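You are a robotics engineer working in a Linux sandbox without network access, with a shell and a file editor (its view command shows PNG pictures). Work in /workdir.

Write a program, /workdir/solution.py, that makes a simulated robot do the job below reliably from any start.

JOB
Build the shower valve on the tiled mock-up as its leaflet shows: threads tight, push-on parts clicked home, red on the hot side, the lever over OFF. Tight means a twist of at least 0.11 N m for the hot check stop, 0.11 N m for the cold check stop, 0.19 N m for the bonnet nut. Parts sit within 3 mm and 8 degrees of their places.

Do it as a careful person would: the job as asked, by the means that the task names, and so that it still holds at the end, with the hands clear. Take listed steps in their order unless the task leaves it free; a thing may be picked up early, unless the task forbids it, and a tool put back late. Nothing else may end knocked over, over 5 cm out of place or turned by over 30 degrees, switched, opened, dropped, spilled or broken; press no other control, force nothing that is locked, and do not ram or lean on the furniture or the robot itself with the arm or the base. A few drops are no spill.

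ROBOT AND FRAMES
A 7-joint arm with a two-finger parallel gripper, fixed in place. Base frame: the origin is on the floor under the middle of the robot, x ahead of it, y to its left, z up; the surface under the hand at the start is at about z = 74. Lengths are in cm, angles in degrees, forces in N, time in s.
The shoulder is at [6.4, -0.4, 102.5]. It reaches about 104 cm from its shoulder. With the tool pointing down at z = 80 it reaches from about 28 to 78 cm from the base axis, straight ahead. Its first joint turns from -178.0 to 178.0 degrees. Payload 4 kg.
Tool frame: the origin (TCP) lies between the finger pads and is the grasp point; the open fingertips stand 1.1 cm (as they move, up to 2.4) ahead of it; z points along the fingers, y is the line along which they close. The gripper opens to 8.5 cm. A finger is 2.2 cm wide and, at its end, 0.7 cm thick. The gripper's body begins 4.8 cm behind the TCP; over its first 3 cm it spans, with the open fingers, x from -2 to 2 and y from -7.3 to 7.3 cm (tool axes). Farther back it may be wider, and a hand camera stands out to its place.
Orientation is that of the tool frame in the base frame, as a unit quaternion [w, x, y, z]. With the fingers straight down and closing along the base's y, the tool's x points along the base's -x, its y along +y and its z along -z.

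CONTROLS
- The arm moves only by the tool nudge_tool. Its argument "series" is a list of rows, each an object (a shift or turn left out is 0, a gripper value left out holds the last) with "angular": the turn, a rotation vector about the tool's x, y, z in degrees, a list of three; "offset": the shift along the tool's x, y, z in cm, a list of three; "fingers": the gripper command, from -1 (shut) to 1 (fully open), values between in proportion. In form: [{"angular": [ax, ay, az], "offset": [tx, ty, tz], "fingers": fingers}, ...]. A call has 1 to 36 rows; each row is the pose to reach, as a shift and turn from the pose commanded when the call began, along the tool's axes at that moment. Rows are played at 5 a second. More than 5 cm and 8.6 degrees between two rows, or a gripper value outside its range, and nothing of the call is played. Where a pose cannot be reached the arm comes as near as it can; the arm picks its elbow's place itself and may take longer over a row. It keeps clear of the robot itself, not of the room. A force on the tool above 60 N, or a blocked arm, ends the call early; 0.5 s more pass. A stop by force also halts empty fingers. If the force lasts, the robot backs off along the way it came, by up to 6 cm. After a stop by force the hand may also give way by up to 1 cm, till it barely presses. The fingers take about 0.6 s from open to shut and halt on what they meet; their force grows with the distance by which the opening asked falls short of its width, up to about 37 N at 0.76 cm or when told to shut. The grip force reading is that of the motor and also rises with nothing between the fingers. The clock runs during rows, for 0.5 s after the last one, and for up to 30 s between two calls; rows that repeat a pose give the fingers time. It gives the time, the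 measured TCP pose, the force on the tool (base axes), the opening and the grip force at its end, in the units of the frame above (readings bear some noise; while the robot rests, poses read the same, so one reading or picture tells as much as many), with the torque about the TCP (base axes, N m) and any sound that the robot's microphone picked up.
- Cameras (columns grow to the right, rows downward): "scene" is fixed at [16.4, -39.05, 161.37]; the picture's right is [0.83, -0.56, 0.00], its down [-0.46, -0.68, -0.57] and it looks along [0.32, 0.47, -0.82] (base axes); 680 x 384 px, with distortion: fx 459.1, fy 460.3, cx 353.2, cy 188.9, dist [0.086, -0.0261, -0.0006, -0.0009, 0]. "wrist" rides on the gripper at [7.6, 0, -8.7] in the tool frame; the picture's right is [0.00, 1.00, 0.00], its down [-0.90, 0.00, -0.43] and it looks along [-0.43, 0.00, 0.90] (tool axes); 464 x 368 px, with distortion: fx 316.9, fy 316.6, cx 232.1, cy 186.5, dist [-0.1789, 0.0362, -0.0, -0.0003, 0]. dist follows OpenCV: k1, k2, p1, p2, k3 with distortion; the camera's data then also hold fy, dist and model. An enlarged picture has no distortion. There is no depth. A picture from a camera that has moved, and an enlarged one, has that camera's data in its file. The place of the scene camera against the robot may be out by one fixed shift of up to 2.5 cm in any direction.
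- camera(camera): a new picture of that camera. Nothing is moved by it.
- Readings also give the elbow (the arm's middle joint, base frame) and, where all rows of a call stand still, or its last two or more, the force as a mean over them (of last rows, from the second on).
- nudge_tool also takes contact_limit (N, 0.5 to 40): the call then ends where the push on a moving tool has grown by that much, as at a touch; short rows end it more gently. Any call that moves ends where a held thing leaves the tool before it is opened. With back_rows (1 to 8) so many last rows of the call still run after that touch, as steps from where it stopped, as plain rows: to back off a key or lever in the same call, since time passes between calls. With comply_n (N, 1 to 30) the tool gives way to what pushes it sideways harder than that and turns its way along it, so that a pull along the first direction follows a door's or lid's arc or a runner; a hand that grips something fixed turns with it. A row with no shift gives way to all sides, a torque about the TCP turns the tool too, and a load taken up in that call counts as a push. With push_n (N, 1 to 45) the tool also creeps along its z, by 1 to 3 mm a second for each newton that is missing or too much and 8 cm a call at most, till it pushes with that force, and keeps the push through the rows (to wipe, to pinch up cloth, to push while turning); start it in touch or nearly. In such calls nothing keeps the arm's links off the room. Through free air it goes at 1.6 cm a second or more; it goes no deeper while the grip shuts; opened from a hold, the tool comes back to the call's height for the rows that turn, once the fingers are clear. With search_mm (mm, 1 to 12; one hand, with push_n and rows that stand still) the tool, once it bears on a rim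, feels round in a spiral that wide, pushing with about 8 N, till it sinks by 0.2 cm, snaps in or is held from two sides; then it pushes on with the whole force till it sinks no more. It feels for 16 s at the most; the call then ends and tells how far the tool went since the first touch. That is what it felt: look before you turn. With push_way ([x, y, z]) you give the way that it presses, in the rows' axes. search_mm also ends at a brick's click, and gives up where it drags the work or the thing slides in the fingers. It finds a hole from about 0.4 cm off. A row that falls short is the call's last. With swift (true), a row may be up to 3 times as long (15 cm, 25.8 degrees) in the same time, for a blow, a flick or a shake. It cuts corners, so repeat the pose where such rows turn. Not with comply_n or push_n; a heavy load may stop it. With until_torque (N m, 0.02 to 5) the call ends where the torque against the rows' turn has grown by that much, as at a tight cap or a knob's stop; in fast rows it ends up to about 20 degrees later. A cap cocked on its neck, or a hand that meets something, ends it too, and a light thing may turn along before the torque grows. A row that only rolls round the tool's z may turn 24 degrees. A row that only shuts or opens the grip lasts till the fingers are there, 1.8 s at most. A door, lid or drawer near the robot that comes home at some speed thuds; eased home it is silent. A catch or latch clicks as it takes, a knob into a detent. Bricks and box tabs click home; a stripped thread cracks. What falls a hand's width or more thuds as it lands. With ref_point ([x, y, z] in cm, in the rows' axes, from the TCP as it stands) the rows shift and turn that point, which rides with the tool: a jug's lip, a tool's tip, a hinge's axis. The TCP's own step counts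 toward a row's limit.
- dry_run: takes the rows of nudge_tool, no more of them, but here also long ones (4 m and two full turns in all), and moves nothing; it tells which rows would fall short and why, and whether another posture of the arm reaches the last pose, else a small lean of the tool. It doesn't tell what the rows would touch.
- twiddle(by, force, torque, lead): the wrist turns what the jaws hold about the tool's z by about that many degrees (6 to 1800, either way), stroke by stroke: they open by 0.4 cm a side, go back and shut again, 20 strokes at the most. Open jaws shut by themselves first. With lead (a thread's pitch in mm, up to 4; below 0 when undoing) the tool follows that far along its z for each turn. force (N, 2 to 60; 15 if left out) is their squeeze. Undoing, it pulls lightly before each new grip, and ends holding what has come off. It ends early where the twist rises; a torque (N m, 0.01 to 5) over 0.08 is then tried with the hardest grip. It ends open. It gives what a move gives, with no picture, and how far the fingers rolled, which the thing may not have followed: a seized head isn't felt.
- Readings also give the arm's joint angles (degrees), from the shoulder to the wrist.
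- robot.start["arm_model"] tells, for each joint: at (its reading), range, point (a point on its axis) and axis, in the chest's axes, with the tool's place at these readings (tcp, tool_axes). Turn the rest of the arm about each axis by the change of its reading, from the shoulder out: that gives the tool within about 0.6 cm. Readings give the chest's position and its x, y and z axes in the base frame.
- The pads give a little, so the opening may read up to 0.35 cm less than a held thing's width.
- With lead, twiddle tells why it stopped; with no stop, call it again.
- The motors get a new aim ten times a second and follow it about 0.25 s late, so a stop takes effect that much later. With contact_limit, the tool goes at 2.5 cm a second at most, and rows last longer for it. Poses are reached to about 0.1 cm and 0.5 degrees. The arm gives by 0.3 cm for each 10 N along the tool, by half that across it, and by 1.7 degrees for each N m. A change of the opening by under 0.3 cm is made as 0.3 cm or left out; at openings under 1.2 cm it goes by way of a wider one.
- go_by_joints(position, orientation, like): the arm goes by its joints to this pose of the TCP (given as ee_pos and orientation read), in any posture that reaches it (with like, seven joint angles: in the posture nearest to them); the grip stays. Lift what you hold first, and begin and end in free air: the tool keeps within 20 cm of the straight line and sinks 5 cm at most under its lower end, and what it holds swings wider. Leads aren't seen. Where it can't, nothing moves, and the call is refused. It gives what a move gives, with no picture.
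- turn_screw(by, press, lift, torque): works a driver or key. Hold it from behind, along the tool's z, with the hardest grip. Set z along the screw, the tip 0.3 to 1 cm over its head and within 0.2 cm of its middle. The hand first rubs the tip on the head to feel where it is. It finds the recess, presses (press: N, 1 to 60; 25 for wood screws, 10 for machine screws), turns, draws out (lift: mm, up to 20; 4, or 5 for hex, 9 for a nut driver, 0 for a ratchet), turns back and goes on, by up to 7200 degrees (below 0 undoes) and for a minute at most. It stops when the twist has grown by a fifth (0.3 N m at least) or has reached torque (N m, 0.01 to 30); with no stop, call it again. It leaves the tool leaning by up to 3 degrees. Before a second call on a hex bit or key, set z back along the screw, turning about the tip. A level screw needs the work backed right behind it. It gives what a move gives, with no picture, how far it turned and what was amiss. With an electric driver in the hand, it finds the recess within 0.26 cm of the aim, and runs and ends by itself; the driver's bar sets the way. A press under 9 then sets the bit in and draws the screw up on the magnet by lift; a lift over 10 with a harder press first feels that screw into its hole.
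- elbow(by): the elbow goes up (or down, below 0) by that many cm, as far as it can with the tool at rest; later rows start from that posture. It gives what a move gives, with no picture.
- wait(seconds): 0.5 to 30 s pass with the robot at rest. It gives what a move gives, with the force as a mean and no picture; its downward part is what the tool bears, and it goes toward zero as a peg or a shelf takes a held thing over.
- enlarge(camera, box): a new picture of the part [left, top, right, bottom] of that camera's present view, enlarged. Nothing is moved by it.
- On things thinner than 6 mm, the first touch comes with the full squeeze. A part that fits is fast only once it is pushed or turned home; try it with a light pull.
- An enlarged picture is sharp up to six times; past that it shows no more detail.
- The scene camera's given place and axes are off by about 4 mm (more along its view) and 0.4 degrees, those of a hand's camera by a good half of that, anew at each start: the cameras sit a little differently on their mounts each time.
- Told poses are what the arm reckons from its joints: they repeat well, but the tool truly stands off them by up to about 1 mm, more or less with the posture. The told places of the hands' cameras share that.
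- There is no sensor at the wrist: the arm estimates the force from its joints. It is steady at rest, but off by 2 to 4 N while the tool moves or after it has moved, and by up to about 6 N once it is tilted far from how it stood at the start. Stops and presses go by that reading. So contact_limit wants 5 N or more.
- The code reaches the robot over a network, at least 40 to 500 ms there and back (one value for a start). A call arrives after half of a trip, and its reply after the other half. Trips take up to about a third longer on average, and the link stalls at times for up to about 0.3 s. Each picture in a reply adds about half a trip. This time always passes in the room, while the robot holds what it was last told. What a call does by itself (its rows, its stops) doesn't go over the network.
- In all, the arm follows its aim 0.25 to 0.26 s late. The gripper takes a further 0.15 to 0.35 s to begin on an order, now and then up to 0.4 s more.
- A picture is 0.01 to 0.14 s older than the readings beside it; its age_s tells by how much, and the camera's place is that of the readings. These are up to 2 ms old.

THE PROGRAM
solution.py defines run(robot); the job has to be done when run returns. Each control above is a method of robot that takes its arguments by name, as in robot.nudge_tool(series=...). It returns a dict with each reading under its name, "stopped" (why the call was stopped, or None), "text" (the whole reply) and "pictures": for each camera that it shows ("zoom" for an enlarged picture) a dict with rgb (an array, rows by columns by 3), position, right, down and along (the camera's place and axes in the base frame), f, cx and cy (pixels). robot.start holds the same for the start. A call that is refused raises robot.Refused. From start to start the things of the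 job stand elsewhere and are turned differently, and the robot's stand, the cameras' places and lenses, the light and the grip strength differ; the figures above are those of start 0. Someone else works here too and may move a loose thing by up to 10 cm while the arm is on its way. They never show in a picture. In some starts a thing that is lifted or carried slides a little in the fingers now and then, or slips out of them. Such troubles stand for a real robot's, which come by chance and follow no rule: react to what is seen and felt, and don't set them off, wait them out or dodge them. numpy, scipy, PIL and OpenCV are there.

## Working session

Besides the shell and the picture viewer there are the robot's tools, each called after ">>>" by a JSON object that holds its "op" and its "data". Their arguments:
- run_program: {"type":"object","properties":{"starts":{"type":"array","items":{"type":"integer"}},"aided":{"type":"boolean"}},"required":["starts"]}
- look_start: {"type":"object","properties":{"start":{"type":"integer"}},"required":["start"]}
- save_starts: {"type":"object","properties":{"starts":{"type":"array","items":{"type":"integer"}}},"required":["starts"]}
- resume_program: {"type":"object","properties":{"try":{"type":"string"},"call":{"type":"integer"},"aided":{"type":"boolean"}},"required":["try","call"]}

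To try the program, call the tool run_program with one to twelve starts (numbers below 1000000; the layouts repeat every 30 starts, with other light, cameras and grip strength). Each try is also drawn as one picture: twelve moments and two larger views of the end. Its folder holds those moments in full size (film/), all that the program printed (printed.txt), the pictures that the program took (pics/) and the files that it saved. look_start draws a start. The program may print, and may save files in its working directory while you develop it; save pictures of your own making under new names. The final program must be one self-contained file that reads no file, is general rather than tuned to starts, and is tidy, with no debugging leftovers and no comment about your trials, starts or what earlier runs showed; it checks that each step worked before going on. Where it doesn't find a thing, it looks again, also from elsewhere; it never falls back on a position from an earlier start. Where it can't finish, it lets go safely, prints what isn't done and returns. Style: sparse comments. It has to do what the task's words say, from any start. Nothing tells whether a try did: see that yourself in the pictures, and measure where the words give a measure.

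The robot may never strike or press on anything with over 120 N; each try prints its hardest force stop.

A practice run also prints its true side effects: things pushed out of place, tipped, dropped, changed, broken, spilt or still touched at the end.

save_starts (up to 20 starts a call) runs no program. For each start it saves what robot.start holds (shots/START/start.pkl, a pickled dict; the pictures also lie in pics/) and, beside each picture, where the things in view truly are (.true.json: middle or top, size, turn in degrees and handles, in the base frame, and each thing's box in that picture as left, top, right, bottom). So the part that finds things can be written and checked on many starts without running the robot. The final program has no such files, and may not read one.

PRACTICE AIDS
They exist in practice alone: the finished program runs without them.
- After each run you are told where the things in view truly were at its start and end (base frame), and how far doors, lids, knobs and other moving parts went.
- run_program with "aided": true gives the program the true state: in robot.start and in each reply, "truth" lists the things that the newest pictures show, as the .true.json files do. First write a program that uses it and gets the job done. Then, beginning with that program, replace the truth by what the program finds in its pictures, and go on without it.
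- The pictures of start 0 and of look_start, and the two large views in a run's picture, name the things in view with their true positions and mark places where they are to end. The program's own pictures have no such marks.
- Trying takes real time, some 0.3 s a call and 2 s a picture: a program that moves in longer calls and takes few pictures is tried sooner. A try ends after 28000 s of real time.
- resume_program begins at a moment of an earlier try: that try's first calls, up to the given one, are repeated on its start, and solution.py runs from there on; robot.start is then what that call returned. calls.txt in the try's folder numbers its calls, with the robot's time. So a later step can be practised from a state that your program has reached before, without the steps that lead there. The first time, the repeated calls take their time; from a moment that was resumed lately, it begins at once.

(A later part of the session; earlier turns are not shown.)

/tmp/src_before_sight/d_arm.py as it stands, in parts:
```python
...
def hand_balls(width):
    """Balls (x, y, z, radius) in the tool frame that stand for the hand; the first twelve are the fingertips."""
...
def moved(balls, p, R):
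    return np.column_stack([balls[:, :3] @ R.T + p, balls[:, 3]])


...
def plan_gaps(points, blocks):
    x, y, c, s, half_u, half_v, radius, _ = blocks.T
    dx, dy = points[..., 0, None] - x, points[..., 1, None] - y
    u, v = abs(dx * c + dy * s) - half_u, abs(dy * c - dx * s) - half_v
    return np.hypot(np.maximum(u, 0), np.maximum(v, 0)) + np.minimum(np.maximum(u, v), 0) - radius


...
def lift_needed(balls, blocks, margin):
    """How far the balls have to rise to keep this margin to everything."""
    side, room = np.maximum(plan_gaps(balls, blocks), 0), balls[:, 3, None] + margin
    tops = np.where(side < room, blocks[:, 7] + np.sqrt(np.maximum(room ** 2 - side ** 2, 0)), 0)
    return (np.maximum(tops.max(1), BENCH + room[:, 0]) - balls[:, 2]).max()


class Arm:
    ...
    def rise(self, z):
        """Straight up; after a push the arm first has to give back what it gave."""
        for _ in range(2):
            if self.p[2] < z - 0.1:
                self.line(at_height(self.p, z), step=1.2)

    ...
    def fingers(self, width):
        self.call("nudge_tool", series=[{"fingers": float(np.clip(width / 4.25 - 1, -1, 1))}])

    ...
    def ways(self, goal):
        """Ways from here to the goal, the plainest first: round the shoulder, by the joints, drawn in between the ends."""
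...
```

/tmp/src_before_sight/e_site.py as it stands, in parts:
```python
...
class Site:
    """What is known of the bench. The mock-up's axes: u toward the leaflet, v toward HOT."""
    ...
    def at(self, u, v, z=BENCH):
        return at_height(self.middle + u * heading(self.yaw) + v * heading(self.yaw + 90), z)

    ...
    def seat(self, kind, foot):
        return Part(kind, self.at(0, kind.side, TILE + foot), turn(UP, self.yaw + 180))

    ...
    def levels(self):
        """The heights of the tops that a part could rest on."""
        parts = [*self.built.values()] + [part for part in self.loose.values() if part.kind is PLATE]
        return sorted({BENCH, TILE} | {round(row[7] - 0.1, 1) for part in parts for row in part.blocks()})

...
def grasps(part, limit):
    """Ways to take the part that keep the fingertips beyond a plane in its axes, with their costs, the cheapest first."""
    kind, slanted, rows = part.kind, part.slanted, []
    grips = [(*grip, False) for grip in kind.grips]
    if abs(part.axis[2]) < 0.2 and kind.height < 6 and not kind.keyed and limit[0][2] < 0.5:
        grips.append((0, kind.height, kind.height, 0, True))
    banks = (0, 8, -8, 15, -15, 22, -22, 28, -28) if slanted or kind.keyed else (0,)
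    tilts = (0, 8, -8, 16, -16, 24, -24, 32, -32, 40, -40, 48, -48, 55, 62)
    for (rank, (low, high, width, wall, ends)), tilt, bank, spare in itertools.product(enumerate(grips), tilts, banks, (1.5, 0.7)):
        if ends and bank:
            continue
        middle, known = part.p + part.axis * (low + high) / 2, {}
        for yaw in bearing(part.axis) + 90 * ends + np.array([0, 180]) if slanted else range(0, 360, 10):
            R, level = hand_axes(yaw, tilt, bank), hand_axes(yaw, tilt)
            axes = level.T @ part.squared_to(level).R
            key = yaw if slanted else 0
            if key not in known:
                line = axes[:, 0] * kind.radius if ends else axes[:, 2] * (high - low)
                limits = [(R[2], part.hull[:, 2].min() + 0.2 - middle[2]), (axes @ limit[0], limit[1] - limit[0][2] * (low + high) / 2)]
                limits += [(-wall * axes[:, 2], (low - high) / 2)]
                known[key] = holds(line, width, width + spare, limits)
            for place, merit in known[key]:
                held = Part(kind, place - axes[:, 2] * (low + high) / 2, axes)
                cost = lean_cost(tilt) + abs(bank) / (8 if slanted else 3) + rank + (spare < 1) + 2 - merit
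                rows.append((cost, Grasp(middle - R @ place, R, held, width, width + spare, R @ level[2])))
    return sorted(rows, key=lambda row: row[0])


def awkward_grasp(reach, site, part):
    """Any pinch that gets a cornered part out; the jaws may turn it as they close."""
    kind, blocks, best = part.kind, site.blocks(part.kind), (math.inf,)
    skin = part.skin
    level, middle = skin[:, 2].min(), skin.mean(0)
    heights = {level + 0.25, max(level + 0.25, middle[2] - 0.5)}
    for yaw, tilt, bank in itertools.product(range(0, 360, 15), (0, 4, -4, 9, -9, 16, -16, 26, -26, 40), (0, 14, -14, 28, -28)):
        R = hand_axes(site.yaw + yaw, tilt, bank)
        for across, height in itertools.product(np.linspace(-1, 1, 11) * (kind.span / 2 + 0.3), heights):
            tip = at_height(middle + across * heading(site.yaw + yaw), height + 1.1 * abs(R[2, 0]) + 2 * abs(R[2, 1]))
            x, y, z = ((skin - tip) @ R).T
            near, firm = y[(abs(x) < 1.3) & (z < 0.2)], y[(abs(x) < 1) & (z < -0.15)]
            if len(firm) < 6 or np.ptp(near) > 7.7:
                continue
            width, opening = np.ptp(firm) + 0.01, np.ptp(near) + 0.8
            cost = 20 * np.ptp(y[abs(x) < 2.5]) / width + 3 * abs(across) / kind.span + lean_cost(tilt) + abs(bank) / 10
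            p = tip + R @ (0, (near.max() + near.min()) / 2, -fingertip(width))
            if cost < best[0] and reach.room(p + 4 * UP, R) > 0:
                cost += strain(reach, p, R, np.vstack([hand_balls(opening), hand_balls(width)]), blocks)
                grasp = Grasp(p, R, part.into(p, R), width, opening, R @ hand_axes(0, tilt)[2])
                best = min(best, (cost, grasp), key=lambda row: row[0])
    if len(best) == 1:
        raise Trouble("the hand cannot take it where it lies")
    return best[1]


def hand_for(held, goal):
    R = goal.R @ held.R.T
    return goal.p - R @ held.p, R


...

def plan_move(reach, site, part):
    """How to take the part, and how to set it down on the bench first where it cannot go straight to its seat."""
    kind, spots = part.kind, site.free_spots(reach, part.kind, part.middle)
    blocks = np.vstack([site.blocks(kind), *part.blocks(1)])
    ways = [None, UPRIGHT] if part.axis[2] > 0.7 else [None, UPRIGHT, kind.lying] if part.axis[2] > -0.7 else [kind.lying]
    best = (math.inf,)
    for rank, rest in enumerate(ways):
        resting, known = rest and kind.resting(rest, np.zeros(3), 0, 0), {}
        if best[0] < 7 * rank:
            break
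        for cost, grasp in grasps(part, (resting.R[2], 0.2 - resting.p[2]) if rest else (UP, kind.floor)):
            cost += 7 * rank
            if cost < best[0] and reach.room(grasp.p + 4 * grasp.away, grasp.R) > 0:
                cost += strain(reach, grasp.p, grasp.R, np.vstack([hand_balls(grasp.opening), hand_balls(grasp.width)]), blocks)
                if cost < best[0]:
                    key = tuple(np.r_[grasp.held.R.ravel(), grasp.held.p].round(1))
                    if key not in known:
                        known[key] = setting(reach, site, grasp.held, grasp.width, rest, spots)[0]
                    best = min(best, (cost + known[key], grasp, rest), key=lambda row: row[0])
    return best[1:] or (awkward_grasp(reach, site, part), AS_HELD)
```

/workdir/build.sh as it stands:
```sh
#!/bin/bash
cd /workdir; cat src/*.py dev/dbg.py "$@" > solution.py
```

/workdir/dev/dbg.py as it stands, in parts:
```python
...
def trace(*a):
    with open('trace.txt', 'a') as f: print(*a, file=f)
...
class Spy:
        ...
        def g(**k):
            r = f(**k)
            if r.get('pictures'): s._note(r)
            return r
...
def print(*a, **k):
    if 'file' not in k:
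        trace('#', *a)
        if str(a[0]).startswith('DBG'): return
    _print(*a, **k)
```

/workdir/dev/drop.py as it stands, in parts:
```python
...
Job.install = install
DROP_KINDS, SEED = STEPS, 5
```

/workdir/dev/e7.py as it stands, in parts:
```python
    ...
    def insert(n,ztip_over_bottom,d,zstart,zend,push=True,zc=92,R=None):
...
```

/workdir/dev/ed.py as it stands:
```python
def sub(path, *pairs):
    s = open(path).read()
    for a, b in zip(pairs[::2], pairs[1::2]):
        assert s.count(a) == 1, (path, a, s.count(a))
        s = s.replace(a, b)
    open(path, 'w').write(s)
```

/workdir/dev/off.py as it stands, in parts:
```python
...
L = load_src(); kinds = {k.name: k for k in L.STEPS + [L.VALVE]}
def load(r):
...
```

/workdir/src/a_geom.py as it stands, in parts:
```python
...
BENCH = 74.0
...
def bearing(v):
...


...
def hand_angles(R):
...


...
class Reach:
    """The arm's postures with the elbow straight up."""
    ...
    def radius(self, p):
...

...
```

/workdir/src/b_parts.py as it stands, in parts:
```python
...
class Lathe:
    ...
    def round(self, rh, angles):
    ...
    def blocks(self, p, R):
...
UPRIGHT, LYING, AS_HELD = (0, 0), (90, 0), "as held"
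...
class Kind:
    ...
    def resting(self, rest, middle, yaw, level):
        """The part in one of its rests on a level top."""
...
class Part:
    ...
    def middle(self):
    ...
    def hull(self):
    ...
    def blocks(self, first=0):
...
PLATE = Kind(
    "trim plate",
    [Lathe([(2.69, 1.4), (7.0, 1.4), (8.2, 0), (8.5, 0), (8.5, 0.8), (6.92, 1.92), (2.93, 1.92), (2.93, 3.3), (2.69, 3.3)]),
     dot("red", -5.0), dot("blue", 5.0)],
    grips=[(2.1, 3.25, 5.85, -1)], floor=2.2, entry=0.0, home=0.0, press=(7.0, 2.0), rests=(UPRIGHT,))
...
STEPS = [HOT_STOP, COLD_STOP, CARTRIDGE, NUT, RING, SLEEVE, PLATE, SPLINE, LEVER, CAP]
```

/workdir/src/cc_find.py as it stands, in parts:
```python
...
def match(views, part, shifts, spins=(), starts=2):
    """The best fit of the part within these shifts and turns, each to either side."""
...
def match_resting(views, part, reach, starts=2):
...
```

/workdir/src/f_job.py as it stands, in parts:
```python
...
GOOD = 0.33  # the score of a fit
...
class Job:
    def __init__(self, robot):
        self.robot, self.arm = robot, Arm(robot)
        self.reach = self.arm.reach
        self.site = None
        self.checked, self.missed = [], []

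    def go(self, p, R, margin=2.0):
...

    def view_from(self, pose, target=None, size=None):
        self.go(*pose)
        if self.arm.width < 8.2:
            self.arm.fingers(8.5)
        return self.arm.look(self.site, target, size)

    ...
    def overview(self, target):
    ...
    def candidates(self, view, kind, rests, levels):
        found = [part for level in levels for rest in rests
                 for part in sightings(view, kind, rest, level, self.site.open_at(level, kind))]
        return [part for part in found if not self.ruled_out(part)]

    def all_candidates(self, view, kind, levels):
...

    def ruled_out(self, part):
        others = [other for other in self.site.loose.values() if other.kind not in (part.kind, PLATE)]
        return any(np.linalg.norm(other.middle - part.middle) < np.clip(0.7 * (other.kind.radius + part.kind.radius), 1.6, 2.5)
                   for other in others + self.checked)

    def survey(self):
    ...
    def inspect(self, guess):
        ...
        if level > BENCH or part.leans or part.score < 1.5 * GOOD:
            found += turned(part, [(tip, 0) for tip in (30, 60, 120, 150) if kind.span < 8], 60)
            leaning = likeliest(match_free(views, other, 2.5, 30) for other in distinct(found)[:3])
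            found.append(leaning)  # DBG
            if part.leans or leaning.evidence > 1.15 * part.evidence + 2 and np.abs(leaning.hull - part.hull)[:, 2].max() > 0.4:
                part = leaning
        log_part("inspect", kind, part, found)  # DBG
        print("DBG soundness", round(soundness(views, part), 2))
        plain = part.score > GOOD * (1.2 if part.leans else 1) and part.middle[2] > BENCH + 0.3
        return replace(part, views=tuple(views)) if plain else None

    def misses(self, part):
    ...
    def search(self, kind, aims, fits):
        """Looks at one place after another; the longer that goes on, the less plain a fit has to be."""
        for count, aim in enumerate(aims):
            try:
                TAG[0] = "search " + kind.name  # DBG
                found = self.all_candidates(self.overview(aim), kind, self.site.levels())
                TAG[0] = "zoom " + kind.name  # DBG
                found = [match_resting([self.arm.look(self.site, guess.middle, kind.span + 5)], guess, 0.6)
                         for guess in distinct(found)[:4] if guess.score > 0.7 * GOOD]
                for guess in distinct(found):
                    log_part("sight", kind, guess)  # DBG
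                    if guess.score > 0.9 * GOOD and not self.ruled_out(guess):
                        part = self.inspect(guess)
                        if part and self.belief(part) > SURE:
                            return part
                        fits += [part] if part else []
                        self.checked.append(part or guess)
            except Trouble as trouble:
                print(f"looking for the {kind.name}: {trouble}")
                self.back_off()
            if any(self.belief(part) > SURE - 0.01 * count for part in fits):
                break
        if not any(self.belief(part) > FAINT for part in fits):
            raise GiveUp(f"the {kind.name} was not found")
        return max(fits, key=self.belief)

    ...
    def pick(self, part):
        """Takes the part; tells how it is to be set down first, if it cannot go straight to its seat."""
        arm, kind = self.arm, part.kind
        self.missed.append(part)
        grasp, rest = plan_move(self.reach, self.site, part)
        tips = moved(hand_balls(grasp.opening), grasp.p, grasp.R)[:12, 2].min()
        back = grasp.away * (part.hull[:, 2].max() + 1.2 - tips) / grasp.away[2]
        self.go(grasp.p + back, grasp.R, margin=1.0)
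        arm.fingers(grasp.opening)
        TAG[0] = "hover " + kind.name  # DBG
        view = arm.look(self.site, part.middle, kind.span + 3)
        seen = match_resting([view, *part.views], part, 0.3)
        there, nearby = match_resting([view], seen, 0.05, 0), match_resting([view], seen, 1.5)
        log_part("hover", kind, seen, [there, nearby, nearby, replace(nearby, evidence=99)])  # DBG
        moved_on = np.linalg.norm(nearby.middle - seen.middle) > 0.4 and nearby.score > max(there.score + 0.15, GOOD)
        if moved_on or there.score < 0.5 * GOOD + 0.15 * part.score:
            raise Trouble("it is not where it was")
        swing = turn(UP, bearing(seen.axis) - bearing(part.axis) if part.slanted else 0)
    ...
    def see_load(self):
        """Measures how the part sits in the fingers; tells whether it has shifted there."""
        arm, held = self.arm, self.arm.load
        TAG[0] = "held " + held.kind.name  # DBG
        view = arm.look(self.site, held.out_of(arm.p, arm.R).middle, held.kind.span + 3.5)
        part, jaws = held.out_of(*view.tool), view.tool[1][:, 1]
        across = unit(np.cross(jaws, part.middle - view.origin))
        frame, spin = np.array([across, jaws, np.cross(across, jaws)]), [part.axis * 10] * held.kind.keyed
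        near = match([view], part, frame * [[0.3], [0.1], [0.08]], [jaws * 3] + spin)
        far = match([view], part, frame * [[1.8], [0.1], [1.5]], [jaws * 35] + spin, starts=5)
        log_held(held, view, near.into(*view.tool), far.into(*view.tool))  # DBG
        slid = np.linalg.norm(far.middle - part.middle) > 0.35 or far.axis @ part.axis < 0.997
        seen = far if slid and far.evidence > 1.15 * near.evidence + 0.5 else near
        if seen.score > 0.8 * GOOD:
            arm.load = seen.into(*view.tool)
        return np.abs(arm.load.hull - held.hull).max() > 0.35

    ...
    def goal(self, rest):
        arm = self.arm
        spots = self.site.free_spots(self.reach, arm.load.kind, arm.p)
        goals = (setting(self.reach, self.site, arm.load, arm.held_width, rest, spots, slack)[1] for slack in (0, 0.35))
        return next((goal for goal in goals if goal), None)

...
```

```bash
cd /workdir; grep -B8 -A30 "view 87 " runs/024_start41/trace.txt | cut -c1-300; python3 dev/sv.py 3 0.9 024_start41:85+,86+,87+,88+,89+,90+
```

```text
  553.8 nudge 2  [68.01, -0.15, 87.15] [84.8, -23.8, -0.3] F [-2.5, -1.3, 1.0] w 2.44 j [10, 56, -3, 54, 26, 78, 66] 
  554.9 nudge 2  [68.01, -0.15, 87.12] [84.6, -23.8, -0.1] F [-1.7, -1.4, 0.9] w 2.44 j [10, 56, -3, 54, 26, 79, 66] 
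  557.2 nudge 8 {'contact_limit': 7} [67.98, -0.09, 83.24] [84.6, -23.8, -0.1] F [-2.0, 0.1, 1.5] w 2.44 j [10, 58, -3, 56, 26, 74, 64] 
  558.3 nudge 2  [68.0, -0.09, 83.28] [84.6, -23.8, -0.1] F [-2.1, 0.1, 1.4] w 2.44 j [10, 58, -3, 56, 26, 74, 64] 
  559.6 nudge 1  [68.0, -0.08, 83.27] [84.6, -23.8, -0.1] F [-1.9, 0.1, 1.5] w 0.97 j [10, 58, -3, 56, 26, 74, 64] 
  561.3 nudge 4 {'contact_limit': 30} [67.98, -0.08, 85.8] [84.7, -24.3, 0.1] F [-0.8, -0.3, -0.4] w 0.97 j [10, 57, -3, 55, 26, 78, 65] 
  564.8 nudge 14  [59.55, -8.71, 89.29] [74.8, 65.7, -0.2] F [-2.2, -1.9, 1.1] w 0.97 j [-59, 68, -44, 74, -24, 70, 118] 
  566.8 elbow 0 {'by': 30} [59.6, -8.69, 89.24] [74.9, 65.7, 0.3] F [-2.1, -1.5, -0.9] w 0.97 j [-45, 60, -13, 75, -49, 82, 134] ['out of reach, approached as far as the arm can: row 1']
  view 87 held mixer cartridge
* held mixer cartridge 0.31/2.7 d [-0.01  0.03  0.04] w [-0.   0.8  0. ] 0.34/3.7 d [ 1.2   0.03 -1.85] w [-0.   4.2  0. ] at [60.07 -6.97 86.49] | true ([60.0, -7.0, 86.5], 176.0, 1)
  569.0 nudge 3  [59.84, -7.53, 88.3] [75.0, 62.7, -0.3] F [-6.3, -3.4, 16.3] w 0.97 j [-43, 59, -13, 77, -48, 78, 134] 
  view 88 held mixer cartridge
* held mixer cartridge 0.32/3.0 d [0.06 0.02 0.08] w [0.  2.4 0. ] 0.40/5.2 d [ 0.55  0.01 -0.43] w [0.  4.3 0. ] at [60.04 -6.97 87.42] | true ([60.2, -6.0, 85.5], 176.0, 4)
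  573.2 nudge 12  [45.27, -2.94, 80.15] [17.7, -16.1, 36.7] F [-2.9, -2.3, 0.8] w 0.99 j [-9, 55, 16, 83, -28, 83, 60] 
  576.1 nudge 11  [43.35, -10.17, 80.25] [-19.2, -22.4, -32.4] F [-3.9, -0.2, -0.2] w 0.99 j [26, 60, 48, 89, -13, 74, -5] 
  578.6 elbow 0 {'by': 30} [43.27, -10.12, 80.23] [-19.3, -22.4, -32.3] F [-2.8, -1.4, 0.2] w 0.99 j [1, 52, 1, 88, 20, 75, -37] ['out of reach, approached as far as the arm can: row 1']
  582.1 nudge 14  [58.24, -8.34, 87.02] [-76.8, 58.8, -4.1] F [-32.1, -13.4, 10.1] w 1.56 j [42, 56, 35, 95, 40, 51, -122] 
  583.8 elbow 0 {'by': 30} [58.39, -8.3, 87.03] [-76.6, 59.1, -4.1] F [-32.5, -13.3, 12.8] w 1.63 j [28, 52, 13, 94, 57, 63, -134] ['out of reach, approached as far as the arm can: row 1']
  view 89 held mixer cartridge
* held mixer cartridge 0.05/-5.2 d [-0.21 -0.12 -0.23] w [-0.   0.4 -0. ] 0.13/-2.3 d [-0.72 -0.03  1.52] w [-0.   8.4 -0. ] at [58.45 -8.4  86.75] | true ([57.9, -9.3, 84.7], 5.0, 32)
  586.3 nudge 4  [59.44, -7.19, 87.58] [-75.9, 58.6, -1.8] F [-33.6, -14.9, 18.7] w 2.32 j [29, 51, 12, 93, 57, 63, -135] 
  587.9 nudge 2  [58.48, -7.82, 87.62] [-76.9, 59.4, -3.8] F [-22.7, -4.0, 6.4] w 1.63 j [29, 51, 13, 94, 56, 64, -134] ['stops so far: 1', 'stopped in row 2: the arm was blocked; the commanded pose is now the measured one']
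# mixer cartridge: stopped in row 2: the arm was blocked; the commanded pose is now the measured one
  589.4 nudge 4  [59.25, -7.27, 91.57] [-76.4, 58.9, -0.7] F [-2.5, 0.9, 1.3] w 0.97 j [29, 46, 12, 94, 57, 65, -133] ['stops so far: 1']
  593.9 nudge 19  [67.01, 18.09, 81.16] [-44.9, 58.1, -0.1] F [-2.6, -3.2, 11.5] w 0.99 j [45, 62, 8, 81, 67, 58, -135] ['stops so far: 1']
  view 90 held mixer cartridge
* held mixer cartridge 0.23/0.3 d [-0.22  0.01 -0.14] w [-0.  -2.7 -0. ] 0.28/2.0 d [ 0.44  0.03 -1.21] w [-0.  -7.1 -0. ] at [67.04 17.91 80.81] | true ([67.5, 17.5, 78.5], 7.0, 24)
  598.1 nudge 12  [51.91, 9.59, 79.28] [-0.9, -10.8, -30.9] F [-2.9, -1.1, 0.2] w 0.97 j [14, 58, -22, 77, 38, 80, -52] ['stops so far: 1']
  601.2 nudge 11  [49.33, 20.53, 81.49] [40.9, -10.6, 33.1] F [-3.2, -1.1, 1.1] w 0.97 j [-12, 68, -53, 71, 20, 80, 11] ['stops so far: 1']
  603.4 elbow 0 {'by': 30} [49.25, 20.52, 81.45] [40.8, -10.8, 33.1] F [-3.1, -0.4, 1.2] w 0.97 j [3, 57, -17, 72, -10, 78, 33] ['out of reach, approached as far as the arm can: row 1', 'stops so far: 1']
  606.7 nudge 13  [67.03, 24.59, 80.37] [89.8, 65.1, 0.2] F [-6.1, -2.5, 11.1] w 0.97 j [-24, 82, -51, 65, -17, 52, 110] ['stops so far: 1']
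  609.7 elbow 0 {'by': 30} [67.12, 24.58, 80.38] [89.8, 65.0, -0.0] F [-6.5, -2.7, 13.0] w 0.99 j [-3, 71, 1, 66, -71, 75, 135] ['out of reach, approached as far as the arm can: row 1', 'stops so far: 1']
  view 91 held mixer cartridge
* held mixer cartridge 0.19/-1.0 d [-0.01 -0.04 -0.  ] w [-0.   1.2 -0. ] 0.20/-0.6 d [-0.38 -0.03 -0.17] w [  0.  -14.8   0. ] at [67.13 24.04 81.08] | true ([67.1, 25.1, 78.4], 156.0, 35)
  611.5 nudge 2  [67.09, 24.61, 80.36] [90.0, 64.8, -0.4] F [-7.5, -2.2, 23.7] w 0.99 j [-3, 70, 1, 67, -71, 74, 136] ['stops so far: 1']
  612.6 nudge 2  [67.09, 24.62, 80.35] [90.1, 64.8, -0.4] F [-9.1, -2.9, 34.3] w 0.99 j [-3, 71, 1, 66, -71, 74, 136] ['stops so far: 1']
  613.7 nudge 2  [67.11, 24.63, 80.35] [90.1, 64.9, -0.4] F [-9.7, -1.9, 44.8] w 0.99 j [-3, 71, 1, 66, -71, 75, 135] ['stops so far: 1']
  615.2 nudge 11 {'contact_limit': 7} [67.26, 24.65, 80.35] [90.4, 65.0, -0.6] F [-2.0, -2.2, 3.3] w 0.97 j [-3, 71, 0, 66, -70, 74, 135] ['stops so far: 1', "stopped in row 4: the force on the tool changed by as much as was asked; the commanded pose now lies on the row's line, as far along as the t
  616.7 nudge 11 {'contact_limit': 7} [67.21, 24.63, 80.35] [90.4, 65.2, -0.8] F [-2.2, -1.8, 2.4] w 0.97 j [-3, 71, 0, 66, -70, 74, 136] ['stops so far: 1', "stopped in row 4: the force on the tool changed by as much as was asked; the commanded pose now lies on the row's line, as far along as the t
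```

View /workdir/pics/m.png

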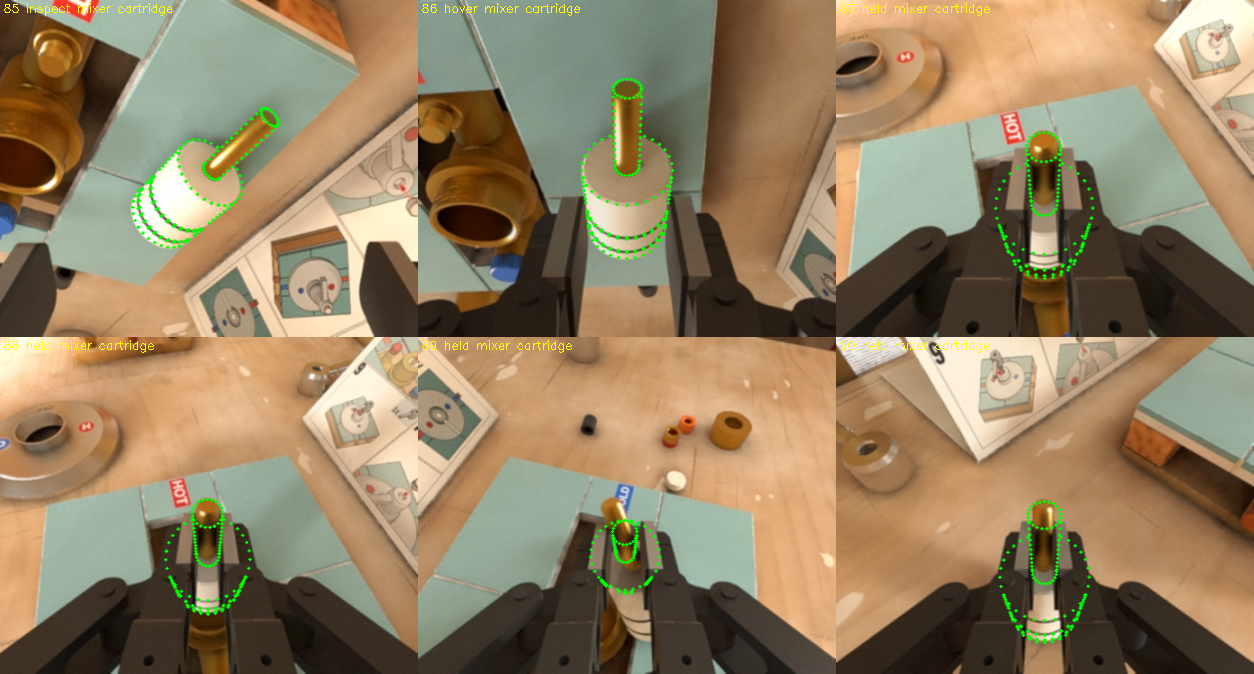

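```bash
cd /workdir; cat > dev/q1.py <<'E'
import re,glob,numpy as np
rows=[]
for f in sorted(glob.glob('runs/02[0-9]_*/trace.txt')):
    for l in open(f):
        m=re.match(r'\* held (.*?) (\S+)/(\S+) d \[(.*?)\] w \[(.*?)\] (\S+)/(\S+) d \[(.*?)\] w \[(.*?)\] at \[(.*?)\] \| true (.*)',l)
        if not m: continue
        v=lambda s:np.array(s.split(),float)
        ns,ne,fs,fe=map(float,(m[2],m[3],m[6],m[7])); nd,nw,fd,fw,at=map(v,(m[4],m[5],m[8],m[9],m[10]))
        slid=np.linalg.norm(fd)>.35 or abs(fw[1])>4.4
        t=eval(m[11]); err=t and np.linalg.norm(np.array(t[0])-at)
        if slid and fe>1.15*ne+.5 or max(ns,fs)<.3: print(f[5:-10],m[1],f'near {ns}/{ne} far {fs}/{fe} fd {fd} fw {fw[1]} near-err',t and round(err,2),t and t[2])
        rows.append(1)
print(len(rows))
E
python3 dev/q1.py
```

```text
021_start2 lever near 0.26/2.3 far 0.46/12.0 fd [ 1.56 -0.1  -0.63] fw 13.0 near-err 3.28 10
021_start2 lever near 0.32/5.0 far 0.39/8.3 fd [-0.73 -0.01  0.82] fw -0.4 near-err 4.74 8
021_start2 lever near 0.38/7.7 far 0.49/13.3 fd [-0.47  0.06  0.78] fw 7.7 near-err 3.76 10
021_start4 trim plate near 0.02/-27.4 far 0.22/-0.1 fd [0.75 0.02 0.27] fw 35.6 near-err 0.59 35
021_start4 trim plate near 0.15/-9.9 far 0.3/11.3 fd [0.08 0.   0.77] fw 1.6 near-err 0.49 1
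021_start4 lever near 0.11/-3.1 far 0.29/2.5 fd [-0.97 -0.06  0.56] fw 10.6 near-err 3.35 0
021_start4 lever near 0.21/-0.3 far 0.22/-0.1 fd [-0.86  0.06  0.95] fw -7.7 near-err 3.41 50
021_start9 trim plate near 0.67/60.3 far 0.75/70.7 fd [0.01 0.01 0.44] fw 0.6 near-err 0.1 0
022_start11 handle spline near 0.41/3.2 far 0.46/4.6 fd [ 1.11  0.05 -1.29] fw 26.7 near-err 0.07 90
022_start11 handle spline near 0.31/1.2 far 0.39/2.6 fd [ 0.57 -0.08 -0.78] fw -10.3 near-err 0.2 1
022_start11 handle spline near 0.31/1.4 far 0.44/2.7 fd [ 0.48 -0.07 -0.52] fw -10.1 near-err 0.06 0
022_start12 index cap near 0.26/0.7 far 0.28/1.0 fd [ 0.21 -0.02 -0.28] fw 1.9 near-err 0.08 0
022_start15 mixer cartridge near 0.27/1.5 far 0.27/1.5 fd [-0.01  0.03 -0.07] fw 1.2 near-err 0.12 1
022_start15 lever near 0.12/-3.6 far 0.44/5.8 fd [1.31 0.05 1.13] fw 15.1 near-err 3.66 0
023_start16 mixer cartridge near 0.22/0.1 far 0.26/1.2 fd [ 0.32  0.07 -0.64] fw 10.1 near-err 0.07 0
023_start18 lever near 0.18/-1.7 far 0.41/8.1 fd [ 0.65 -0.    0.67] fw 23.9 near-err 3.14 27
024_start41 mixer cartridge near 0.31/2.7 far 0.34/3.7 fd [ 1.2   0.03 -1.85] fw 4.2 near-err 0.08 1
024_start41 mixer cartridge near 0.32/3.0 far 0.4/5.2 fd [ 0.55  0.01 -0.43] fw 4.3 near-err 2.16 4
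024_start41 mixer cartridge near 0.05/-5.2 far 0.13/-2.3 fd [-0.72 -0.03  1.52] fw 8.4 near-err 2.31 32
024_start41 mixer cartridge near 0.23/0.3 far 0.28/2.0 fd [ 0.44  0.03 -1.21] fw -7.1 near-err 2.39 24
024_start41 mixer cartridge near 0.19/-1.0 far 0.2/-0.6 fd [-0.38 -0.03 -0.17] fw -14.8 near-err 2.88 35
024_start41 bonnet nut near 0.26/0.6 far 0.24/0.3 fd [-0.43  0.01  0.27] fw 0.0 near-err 0.73 103
024_start46 lever near 0.37/6.7 far 0.48/11.6 fd [-0.42 -0.01  0.86] fw -3.6 near-err 3.26 96
316
```

```bash
cd /workdir; cat > dev/p5.py <<'E'
# every kind x rest on the open bench: moves needed to reach the seat
from off import *
import time
s = int(sys.argv[1]); rng = np.random.default_rng(int(sys.argv[2])); names = sys.argv[3:]
run = {0:'023_start0',1:'023_start1',7:'023_start7',16:'023_start16'}[s]
views, F = load(run); site0 = views[20].site
reach = L.Reach(pickle.load(open(f'shots/{s}/start.pkl', 'rb')))
for i, k in enumerate(L.STEPS):
    if names and not any(n in k.name for n in names): continue
    for rest in k.rests:
      for trial in range(2):
        site = L.Site(site0.middle, site0.yaw); site.leaflet = site0.leaflet
        for kk in L.STEPS[:i]: site.built[kk] = site.seat(kk, kk.home)
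        while True:
            spot = site.at(rng.uniform(-28, 8), rng.uniform(-36, 30))
            if L.plan_gaps(spot, site.blocks()).min() > k.span / 2 + 3 and 33 < reach.radius(spot) < 75: break
        part = k.resting(rest, spot, rng.uniform(0, 360), 74.); out = []; t0 = time.time()
        for move in range(4):
            site.loose[k] = part
            try: g, r = L.plan_move(reach, site, part)
            except L.Trouble as e: out.append('FAIL'); break
            a = L.hand_angles(g.R)
            if r == L.AS_HELD: out.append('AWKWARD'); break
            class A: load, held_width, p = g.held, g.width, g.p
            job = L.Job.__new__(L.Job); job.arm, job.reach, job.site = A, reach, site
            goal = job.goal(r)
            if goal is None: out.append('NOGOAL'); break
            p2, R2 = L.hand_for(g.held, goal); low = L.moved(L.hand_balls(g.width), p2, R2)[:12, 2].min() - goal.hull[:, 2].min()
            out.append(f'w{g.width} t{a[1]:.0f}b{a[2]:.0f}>{L.hand_angles(R2)[1]:.0f} {r} low {low:.2f}')
            if r is None: break
            part = k.resting(r, goal.middle, L.bearing(goal.axis) if r[0] % 180 else L.bearing(goal.R[:, 0]), 74.)
        print(k.name, rest, f'r{reach.radius(spot):.0f}', ' | '.join(out), f'{time.time() - t0:.0f}s', flush=True)
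E
(python3 dev/p5.py 0 1 hot cart nut ring sleeve > /tmp/a.txt 2>&1 &  python3 dev/p5.py 0 1 spline lever cap > /tmp/b.txt 2>&1; wait; cat /tmp/a.txt /tmp/b.txt)
```

```text
hot check stop (0, 0) r56 w2.1 t0b-0>0 None low 0.55 0s
hot check stop (0, 0) r49 w2.1 t0b-0>0 None low 0.55 0s
hot check stop (90, 0) r53 w2.1 t-24b-0>66 None low 0.51 1s
hot check stop (90, 0) r46 w2.1 t-8b8>82 None low 0.50 2s
hot check stop (180, 0) r35 w2.1 t-32b-0>58 (90, 0) low 0.26 | w2.1 t-24b-0>66 None low 0.51 3s
hot check stop (180, 0) r36 w2.1 t-32b-0>58 (90, 0) low 0.26 | w2.1 t-24b-0>66 None low 0.51 3s
mixer cartridge (90, 0) r48 w3.5 t-32b8>58 None low 2.20 4s
mixer cartridge (90, 0) r64 w3.5 t-16b-0>74 None low 2.10 3s
mixer cartridge (0, 0) r49 w3.5 t0b-0>0 None low 1.95 1s
mixer cartridge (0, 0) r45 w3.5 t0b-0>0 None low 1.95 1s
bonnet nut (0, 0) r41 w4.65 t0b-0>0 None low 0.65 0s
bonnet nut (0, 0) r56 w4.65 t0b-0>0 None low 0.65 0s
bonnet nut (90, 0) r40 w4.65 t-24b-0>66 None low 0.62 1s
bonnet nut (90, 0) r64 w4.65 t-24b-0>66 None low 0.62 1s
bonnet nut (180, 0) r45 w4.65 t-32b-0>58 (90, 0) low 0.64 | w4.65 t-24b-0>66 None low 0.62 4s
bonnet nut (180, 0) r59 w4.65 t62b-0>-28 (90, 0) low 1.15 | w4.65 t55b-0>-35 None low 0.61 4s
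scald limit ring (0, 0) r37 w2.1 t-8b-0>-8 None low 0.65 1s
scald limit ring (0, 0) r63 w2.1 t0b-0>0 None low 0.65 1s
scald limit ring (90, 0) r54 w2.1 t-24b-0>66 None low 0.67 2s
scald limit ring (90, 0) r65 w2.1 t-16b-0>74 None low 0.60 2s
chrome sleeve (0, 0) r51 w5.2 t0b-0>0 None low 2.05 0s
chrome sleeve (0, 0) r43 w5.2 t0b-0>0 None low 2.05 0s
chrome sleeve (90, 0) r58 w5.2 t-24b8>66 None low 2.01 2s
chrome sleeve (90, 0) r46 w5.2 t-24b-0>66 None low 2.01 2s
chrome sleeve (180, 0) r48 w5.2 t-24b-0>66 (90, 0) low 1.25 | w5.2 t-24b-0>66 None low 2.01 7s
chrome sleeve (180, 0) r36 w5.2 t-40b-0>50 (90, 0) low 1.30 | w5.2 t-24b-0>66 None low 2.01 7s
handle spline (90, 0) r56 w1.8 t-16b-0>74 None low 0.12 1s
handle spline (90, 0) r49 w1.8 t-16b-0>74 None low 0.12 1s
handle spline (0, 0) r53 w1.8 t0b-0>0 None low 0.22 0s
handle spline (0, 0) r46 w1.8 t0b-0>0 None low 0.22 0s
handle spline (180, 0) r35 w1.8 t-24b-0>66 (90, 0) low 0.29 | w1.8 t-16b-0>74 None low 0.12 3s
handle spline (180, 0) r36 w1.8 t-32b-0>58 (90, 0) low 0.22 | w1.8 t-16b-0>74 None low 0.12 3s
lever (0, 0) r48 w4.0 t0b-0>0 None low 0.85 3s
lever (0, 0) r64 w4.0 t0b-0>0 None low 0.85 2s
lever (180, 0) r49 AWKWARD 13s
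lever (180, 0) r56 w4.0 t-24b-0>66 (90, 90) low 1.34 | w4.0 t-40b22>50 None low 1.97 19s
lever (90, 80) r41 w4.0 t-24b28>66 None low 0.88 3s
lever (90, 80) r41 w4.0 t48b-28>-42 None low 1.25 3s
lever (90, -80) r45 w4.0 t-24b-28>66 (0, 0) low 0.44 | w4.0 t0b-0>0 None low 0.85 10s
lever (90, -80) r39 w4.0 t62b22>-28 None low 0.90 3s
index cap (0, 0) r65 w2.2 t0b-0>0 None low 0.85 1s
index cap (0, 0) r53 w2.2 t0b-0>0 None low 0.85 1s
index cap (180, 0) r54 AWKWARD 2s
index cap (180, 0) r65 AWKWARD 2s
index cap (51, 0) r51 w2.2 t48b-0>-3 None low 0.84 1s
index cap (51, 0) r43 w2.2 t-16b-0>35 None low 0.81 1s
index cap (90, 0) r58 w2.2 t-8b-0>82 None low 0.80 2s
index cap (90, 0) r41 w2.2 t-16b-8>74 None low 0.83 2s
```

```bash
cd /workdir; cat > /tmp/e.py <<'E'
import sys; sys.path.insert(0,'dev')
from ed import sub
sub('src/e_site.py',
'''        middle, known = part.p + part.axis * (low + high) / 2, {}
        for yaw in bearing(part.axis) + 90 * ends + np.array([0, 180]) if slanted else range(0, 360, 10):
''','''        middle, known = part.p + part.axis * (low + high) / 2, {}
        along = bearing(part.axis) + 90 * ends if slanted else bearing(part.R[:, 0]) + 90
        for yaw in range(0, 360, 10) if any_yaw else (along, along + 180):
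''',
"key = yaw if slanted else 0", "key = 0 if any_yaw else yaw",
'''    banks = (0, 8,''', '''    any_yaw = not slanted and (limit[0][2] > 0.5 or not kind.keyed)
    banks = (0, 8,''',
'''def awkward_grasp(reach, site, part):''', '''def repeat_cost(grasp, failed):
    return 4 * sum(np.linalg.norm(other.p - grasp.p) < 3 and np.trace(other.R.T @ grasp.R) > 2.8 for other in failed)


def awkward_grasp(reach, site, part, failed):''',
'''                best = min(best, (cost, grasp), key=lambda row: row[0])
''','''                best = min(best, (cost + repeat_cost(grasp, failed), grasp), key=lambda row: row[0])
''',
'def plan_move(reach, site, part):', 'def plan_move(reach, site, part, failed=()):',
'''    for rank, rest in enumerate(ways):
''','''    for rank, (rest, slack) in enumerate([(rest, 0) for rest in ways] + [(ways[-1], 0.6)]):
''',
'''(resting.R[2], 0.2 - resting.p[2])''', '''(resting.R[2], 0.2 - slack - resting.p[2])''',
'''            cost += 7 * rank
''','''            cost += 7 * rank + repeat_cost(grasp, failed)
''',
'grasp.width, rest, spots)[0]', 'grasp.width, rest, spots, slack)[0]',
'(awkward_grasp(reach, site, part), AS_HELD)', '(awkward_grasp(reach, site, part, failed), AS_HELD)')
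sub('src/f_job.py',
'self.checked, self.missed = [], []', 'self.checked, self.missed, self.failed = [], [], []',
'''    def view_from(self, pose, target=None, size=None):
        self.go(*pose)
        if self.arm.width < 8.2:
            self.arm.fingers(8.5)
''','''    def open_to(self, width):
        """Sets the empty fingers, after rising as far as their sweep needs."""
        arm = self.arm
        if abs(arm.width - width) > 0.3:
            sweep = np.vstack([hand_balls(w) for w in np.linspace(arm.width, width, 7)])
            arm.rise(arm.p[2] + lift_needed(moved(sweep, arm.p, arm.R), self.site.blocks(), 0.4))
            arm.fingers(width)

    def view_from(self, pose, target=None, size=None):
        self.open_to(8.5)
        self.go(*pose)
''',
'''        return [part for part in found if not self.ruled_out(part)]''', '''        return [part for part in found if not self.ruled_out(part, view)]''',
'''    def ruled_out(self, part):
        others = [other for other in self.site.loose.values() if other.kind not in (part.kind, PLATE)]
        return any(np.linalg.norm(other.middle - part.middle) < np.clip(0.7 * (other.kind.radius + part.kind.radius), 1.6, 2.5)
                   for other in others + self.checked)
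''','''    def ruled_out(self, part, view):
        """Whether that place has been looked at already, or another part is known and still seen there."""
        def close(other):
            return np.linalg.norm(other.middle - part.middle) < np.clip(0.7 * (other.kind.radius + part.kind.radius), 1.6, 2.5)

        others = [other for other in self.site.loose.values() if other.kind not in (part.kind, PLATE) and close(other)]
        return any(map(close, self.checked)) or any(
            match_resting([view], other, 0.3, 1).score > 0.6 * min(part.score, 1.3 * GOOD) for other in others)
''',
'''        plain = part.score > GOOD * (1.2 if part.leans else 1) and part.middle[2] > BENCH + 0.3
        return replace(part, views=tuple(views)) if plain else None
''','''        plain = part.score > GOOD * (1.2 if part.leans else 1) or part.evidence > 25
        return replace(part, views=tuple(views)) if plain and part.middle[2] > BENCH + 0.3 else None
''',
'''                found = self.all_candidates(self.overview(aim), kind, self.site.levels())
''','''                view = self.overview(aim)
                found = self.all_candidates(view, kind, self.site.levels())
''',
'not self.ruled_out(guess):', 'not self.ruled_out(guess, view):',
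'''        grasp, rest = plan_move(self.reach, self.site, part)
''','''        grasp, rest = plan_move(self.reach, self.site, part, self.failed)
        self.failed.append(grasp)
''',
'''        self.go(grasp.p + back, grasp.R, margin=1.0)
        arm.fingers(grasp.opening)
''','''        self.open_to(grasp.opening)
        self.go(grasp.p + back, grasp.R, margin=1.0)
''',
'''        self.missed = []
''','''        self.missed, self.failed = [], []
''',
'far.evidence > 1.15 * near.evidence + 0.5', 'far.evidence > 1.15 * near.evidence + 2',
'for slack in (0, 0.35))', 'for slack in (0, 0.35, 0.7))')
E
python3 /tmp/e.py; (python3 dev/p5.py 0 1 lever > /tmp/a.txt 2>&1 &  python3 dev/p5.py 16 2 cap lever > /tmp/b.txt 2>&1; wait; cat /tmp/a.txt /tmp/b.txt); cat dev/h5.py
```

```text
lever (0, 0) r56 w4.0 t0b-0>0 None low 0.85 2s
lever (0, 0) r35 w4.0 t-8b-0>-8 None low 0.81 2s
lever (180, 0) r35 w4.0 t-32b-0>58 (90, 90) low 0.20 | w4.0 t-40b22>50 None low 1.97 4s
lever (180, 0) r71 w4.0 t-16b22>74 (90, 90) low 1.55 | w4.0 t62b-22>-28 None low 0.90 13s
lever (90, 80) r48 w4.0 t62b-22>-28 None low 0.90 3s
lever (90, 80) r64 w4.0 t-16b28>74 None low 0.89 2s
lever (90, -80) r49 w4.0 t-40b-22>50 None low 1.87 4s
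lever (90, -80) r56 AWKWARD 12s
lever (0, 0) r55 w4.0 t0b-0>0 None low 0.85 2s
lever (0, 0) r74 w4.0 t16b-0>16 None low 0.83 3s
lever (180, 0) r40 w4.0 t-24b-8>66 (90, 90) low 1.47 | w4.0 t-16b28>74 None low 1.55 10s
lever (180, 0) r67 w4.0 t-24b22>66 (90, 90) low 0.51 | w4.0 t-40b22>50 None low 1.97 11s
lever (90, 80) r65 w4.0 t62b-22>-28 None low 0.90 3s
lever (90, 80) r51 w4.0 t-8b28>82 None low 0.86 3s
lever (90, -80) r60 w4.0 t-24b-28>66 (0, 0) low 0.44 | w4.0 t0b-0>0 None low 0.85 9s
lever (90, -80) r66 w4.0 t-24b-28>66 (0, 0) low 0.44 | w4.0 t0b-0>0 None low 0.85 8s
index cap (0, 0) r45 w2.2 t0b-0>0 None low 0.85 1s
index cap (0, 0) r47 w2.2 t0b-0>0 None low 0.85 1s
index cap (180, 0) r75 w2.2 t62b-0>-28 (90, 0) low 0.03 | w2.2 t-24b-0>66 None low 0.85 3s
index cap (180, 0) r33 w2.2 t-40b-0>50 (90, 0) low -0.39 | w2.2 t-24b-0>66 None low 0.85 4s
index cap (51, 0) r48 w2.2 t-16b-0>35 None low 0.81 1s
index cap (51, 0) r56 w2.2 t8b-0>-43 None low 0.80 1s
index cap (90, 0) r70 w2.2 t-24b-0>66 None low 0.85 2s
index cap (90, 0) r71 w2.2 t0b-8>90 None low 0.85 2s
from g3 import *
for r in sys.argv[1:]:
    site, views, truth = survey_views(r)
    site.leaflet = L.find_leaflet(views, site.middle, site.yaw); out = []
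    for k in L.SEARCH_ORDER:
        site.loose = {kk: p for kk, p in truth.items() if L.SEARCH_ORDER.index(kk) < L.SEARCH_ORDER.index(k)}
        found = [p for v in views for p in L.sightings(v, k, k.rests[0], 74., site.open_at(74., k))]
        found = [p for p in found if not any(np.linalg.norm(o.middle - p.middle) < 1.6 for o in site.loose.values() if o.kind is not L.PLATE)]
        d = [np.linalg.norm(p.middle - truth[k].middle) for p in found]
        out.append(f"{k.name[-4:]} {sum(x < 1 for x in d)} {max([p.score for p, x in zip(found, d) if x < 1] + [0]):.2f}/{max([p.score for p, x in zip(found, d) if x > 1] + [0]):.2f}")
    print(r[-7:], *out, sep='|', flush=True)
```

```bash
cd /workdir; cat > final.sh <<'E'
#!/bin/bash
cd /workdir; cat src/*.py | grep -v 'DBG' > solution.py; python3 -m py_compile solution.py; wc -l solution.py
E
chmod +x final.sh; ./final.sh; python3 -m pyflakes solution.py 2>&1 | head; awk '{ if (length($0) > 130) n++ } END {print n " long lines"}' solution.py; grep -n DBG src/*.py | cut -c1-110 | wc -l
sed -i 's/STEPS, 5/STEPS, 6/' dev/drop.py; ./build.sh dev/drop.py; python3 -m py_compile solution.py
```

```text
1740 solution.py
python3.13: No module named pyflakes
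8 long lines
31
```

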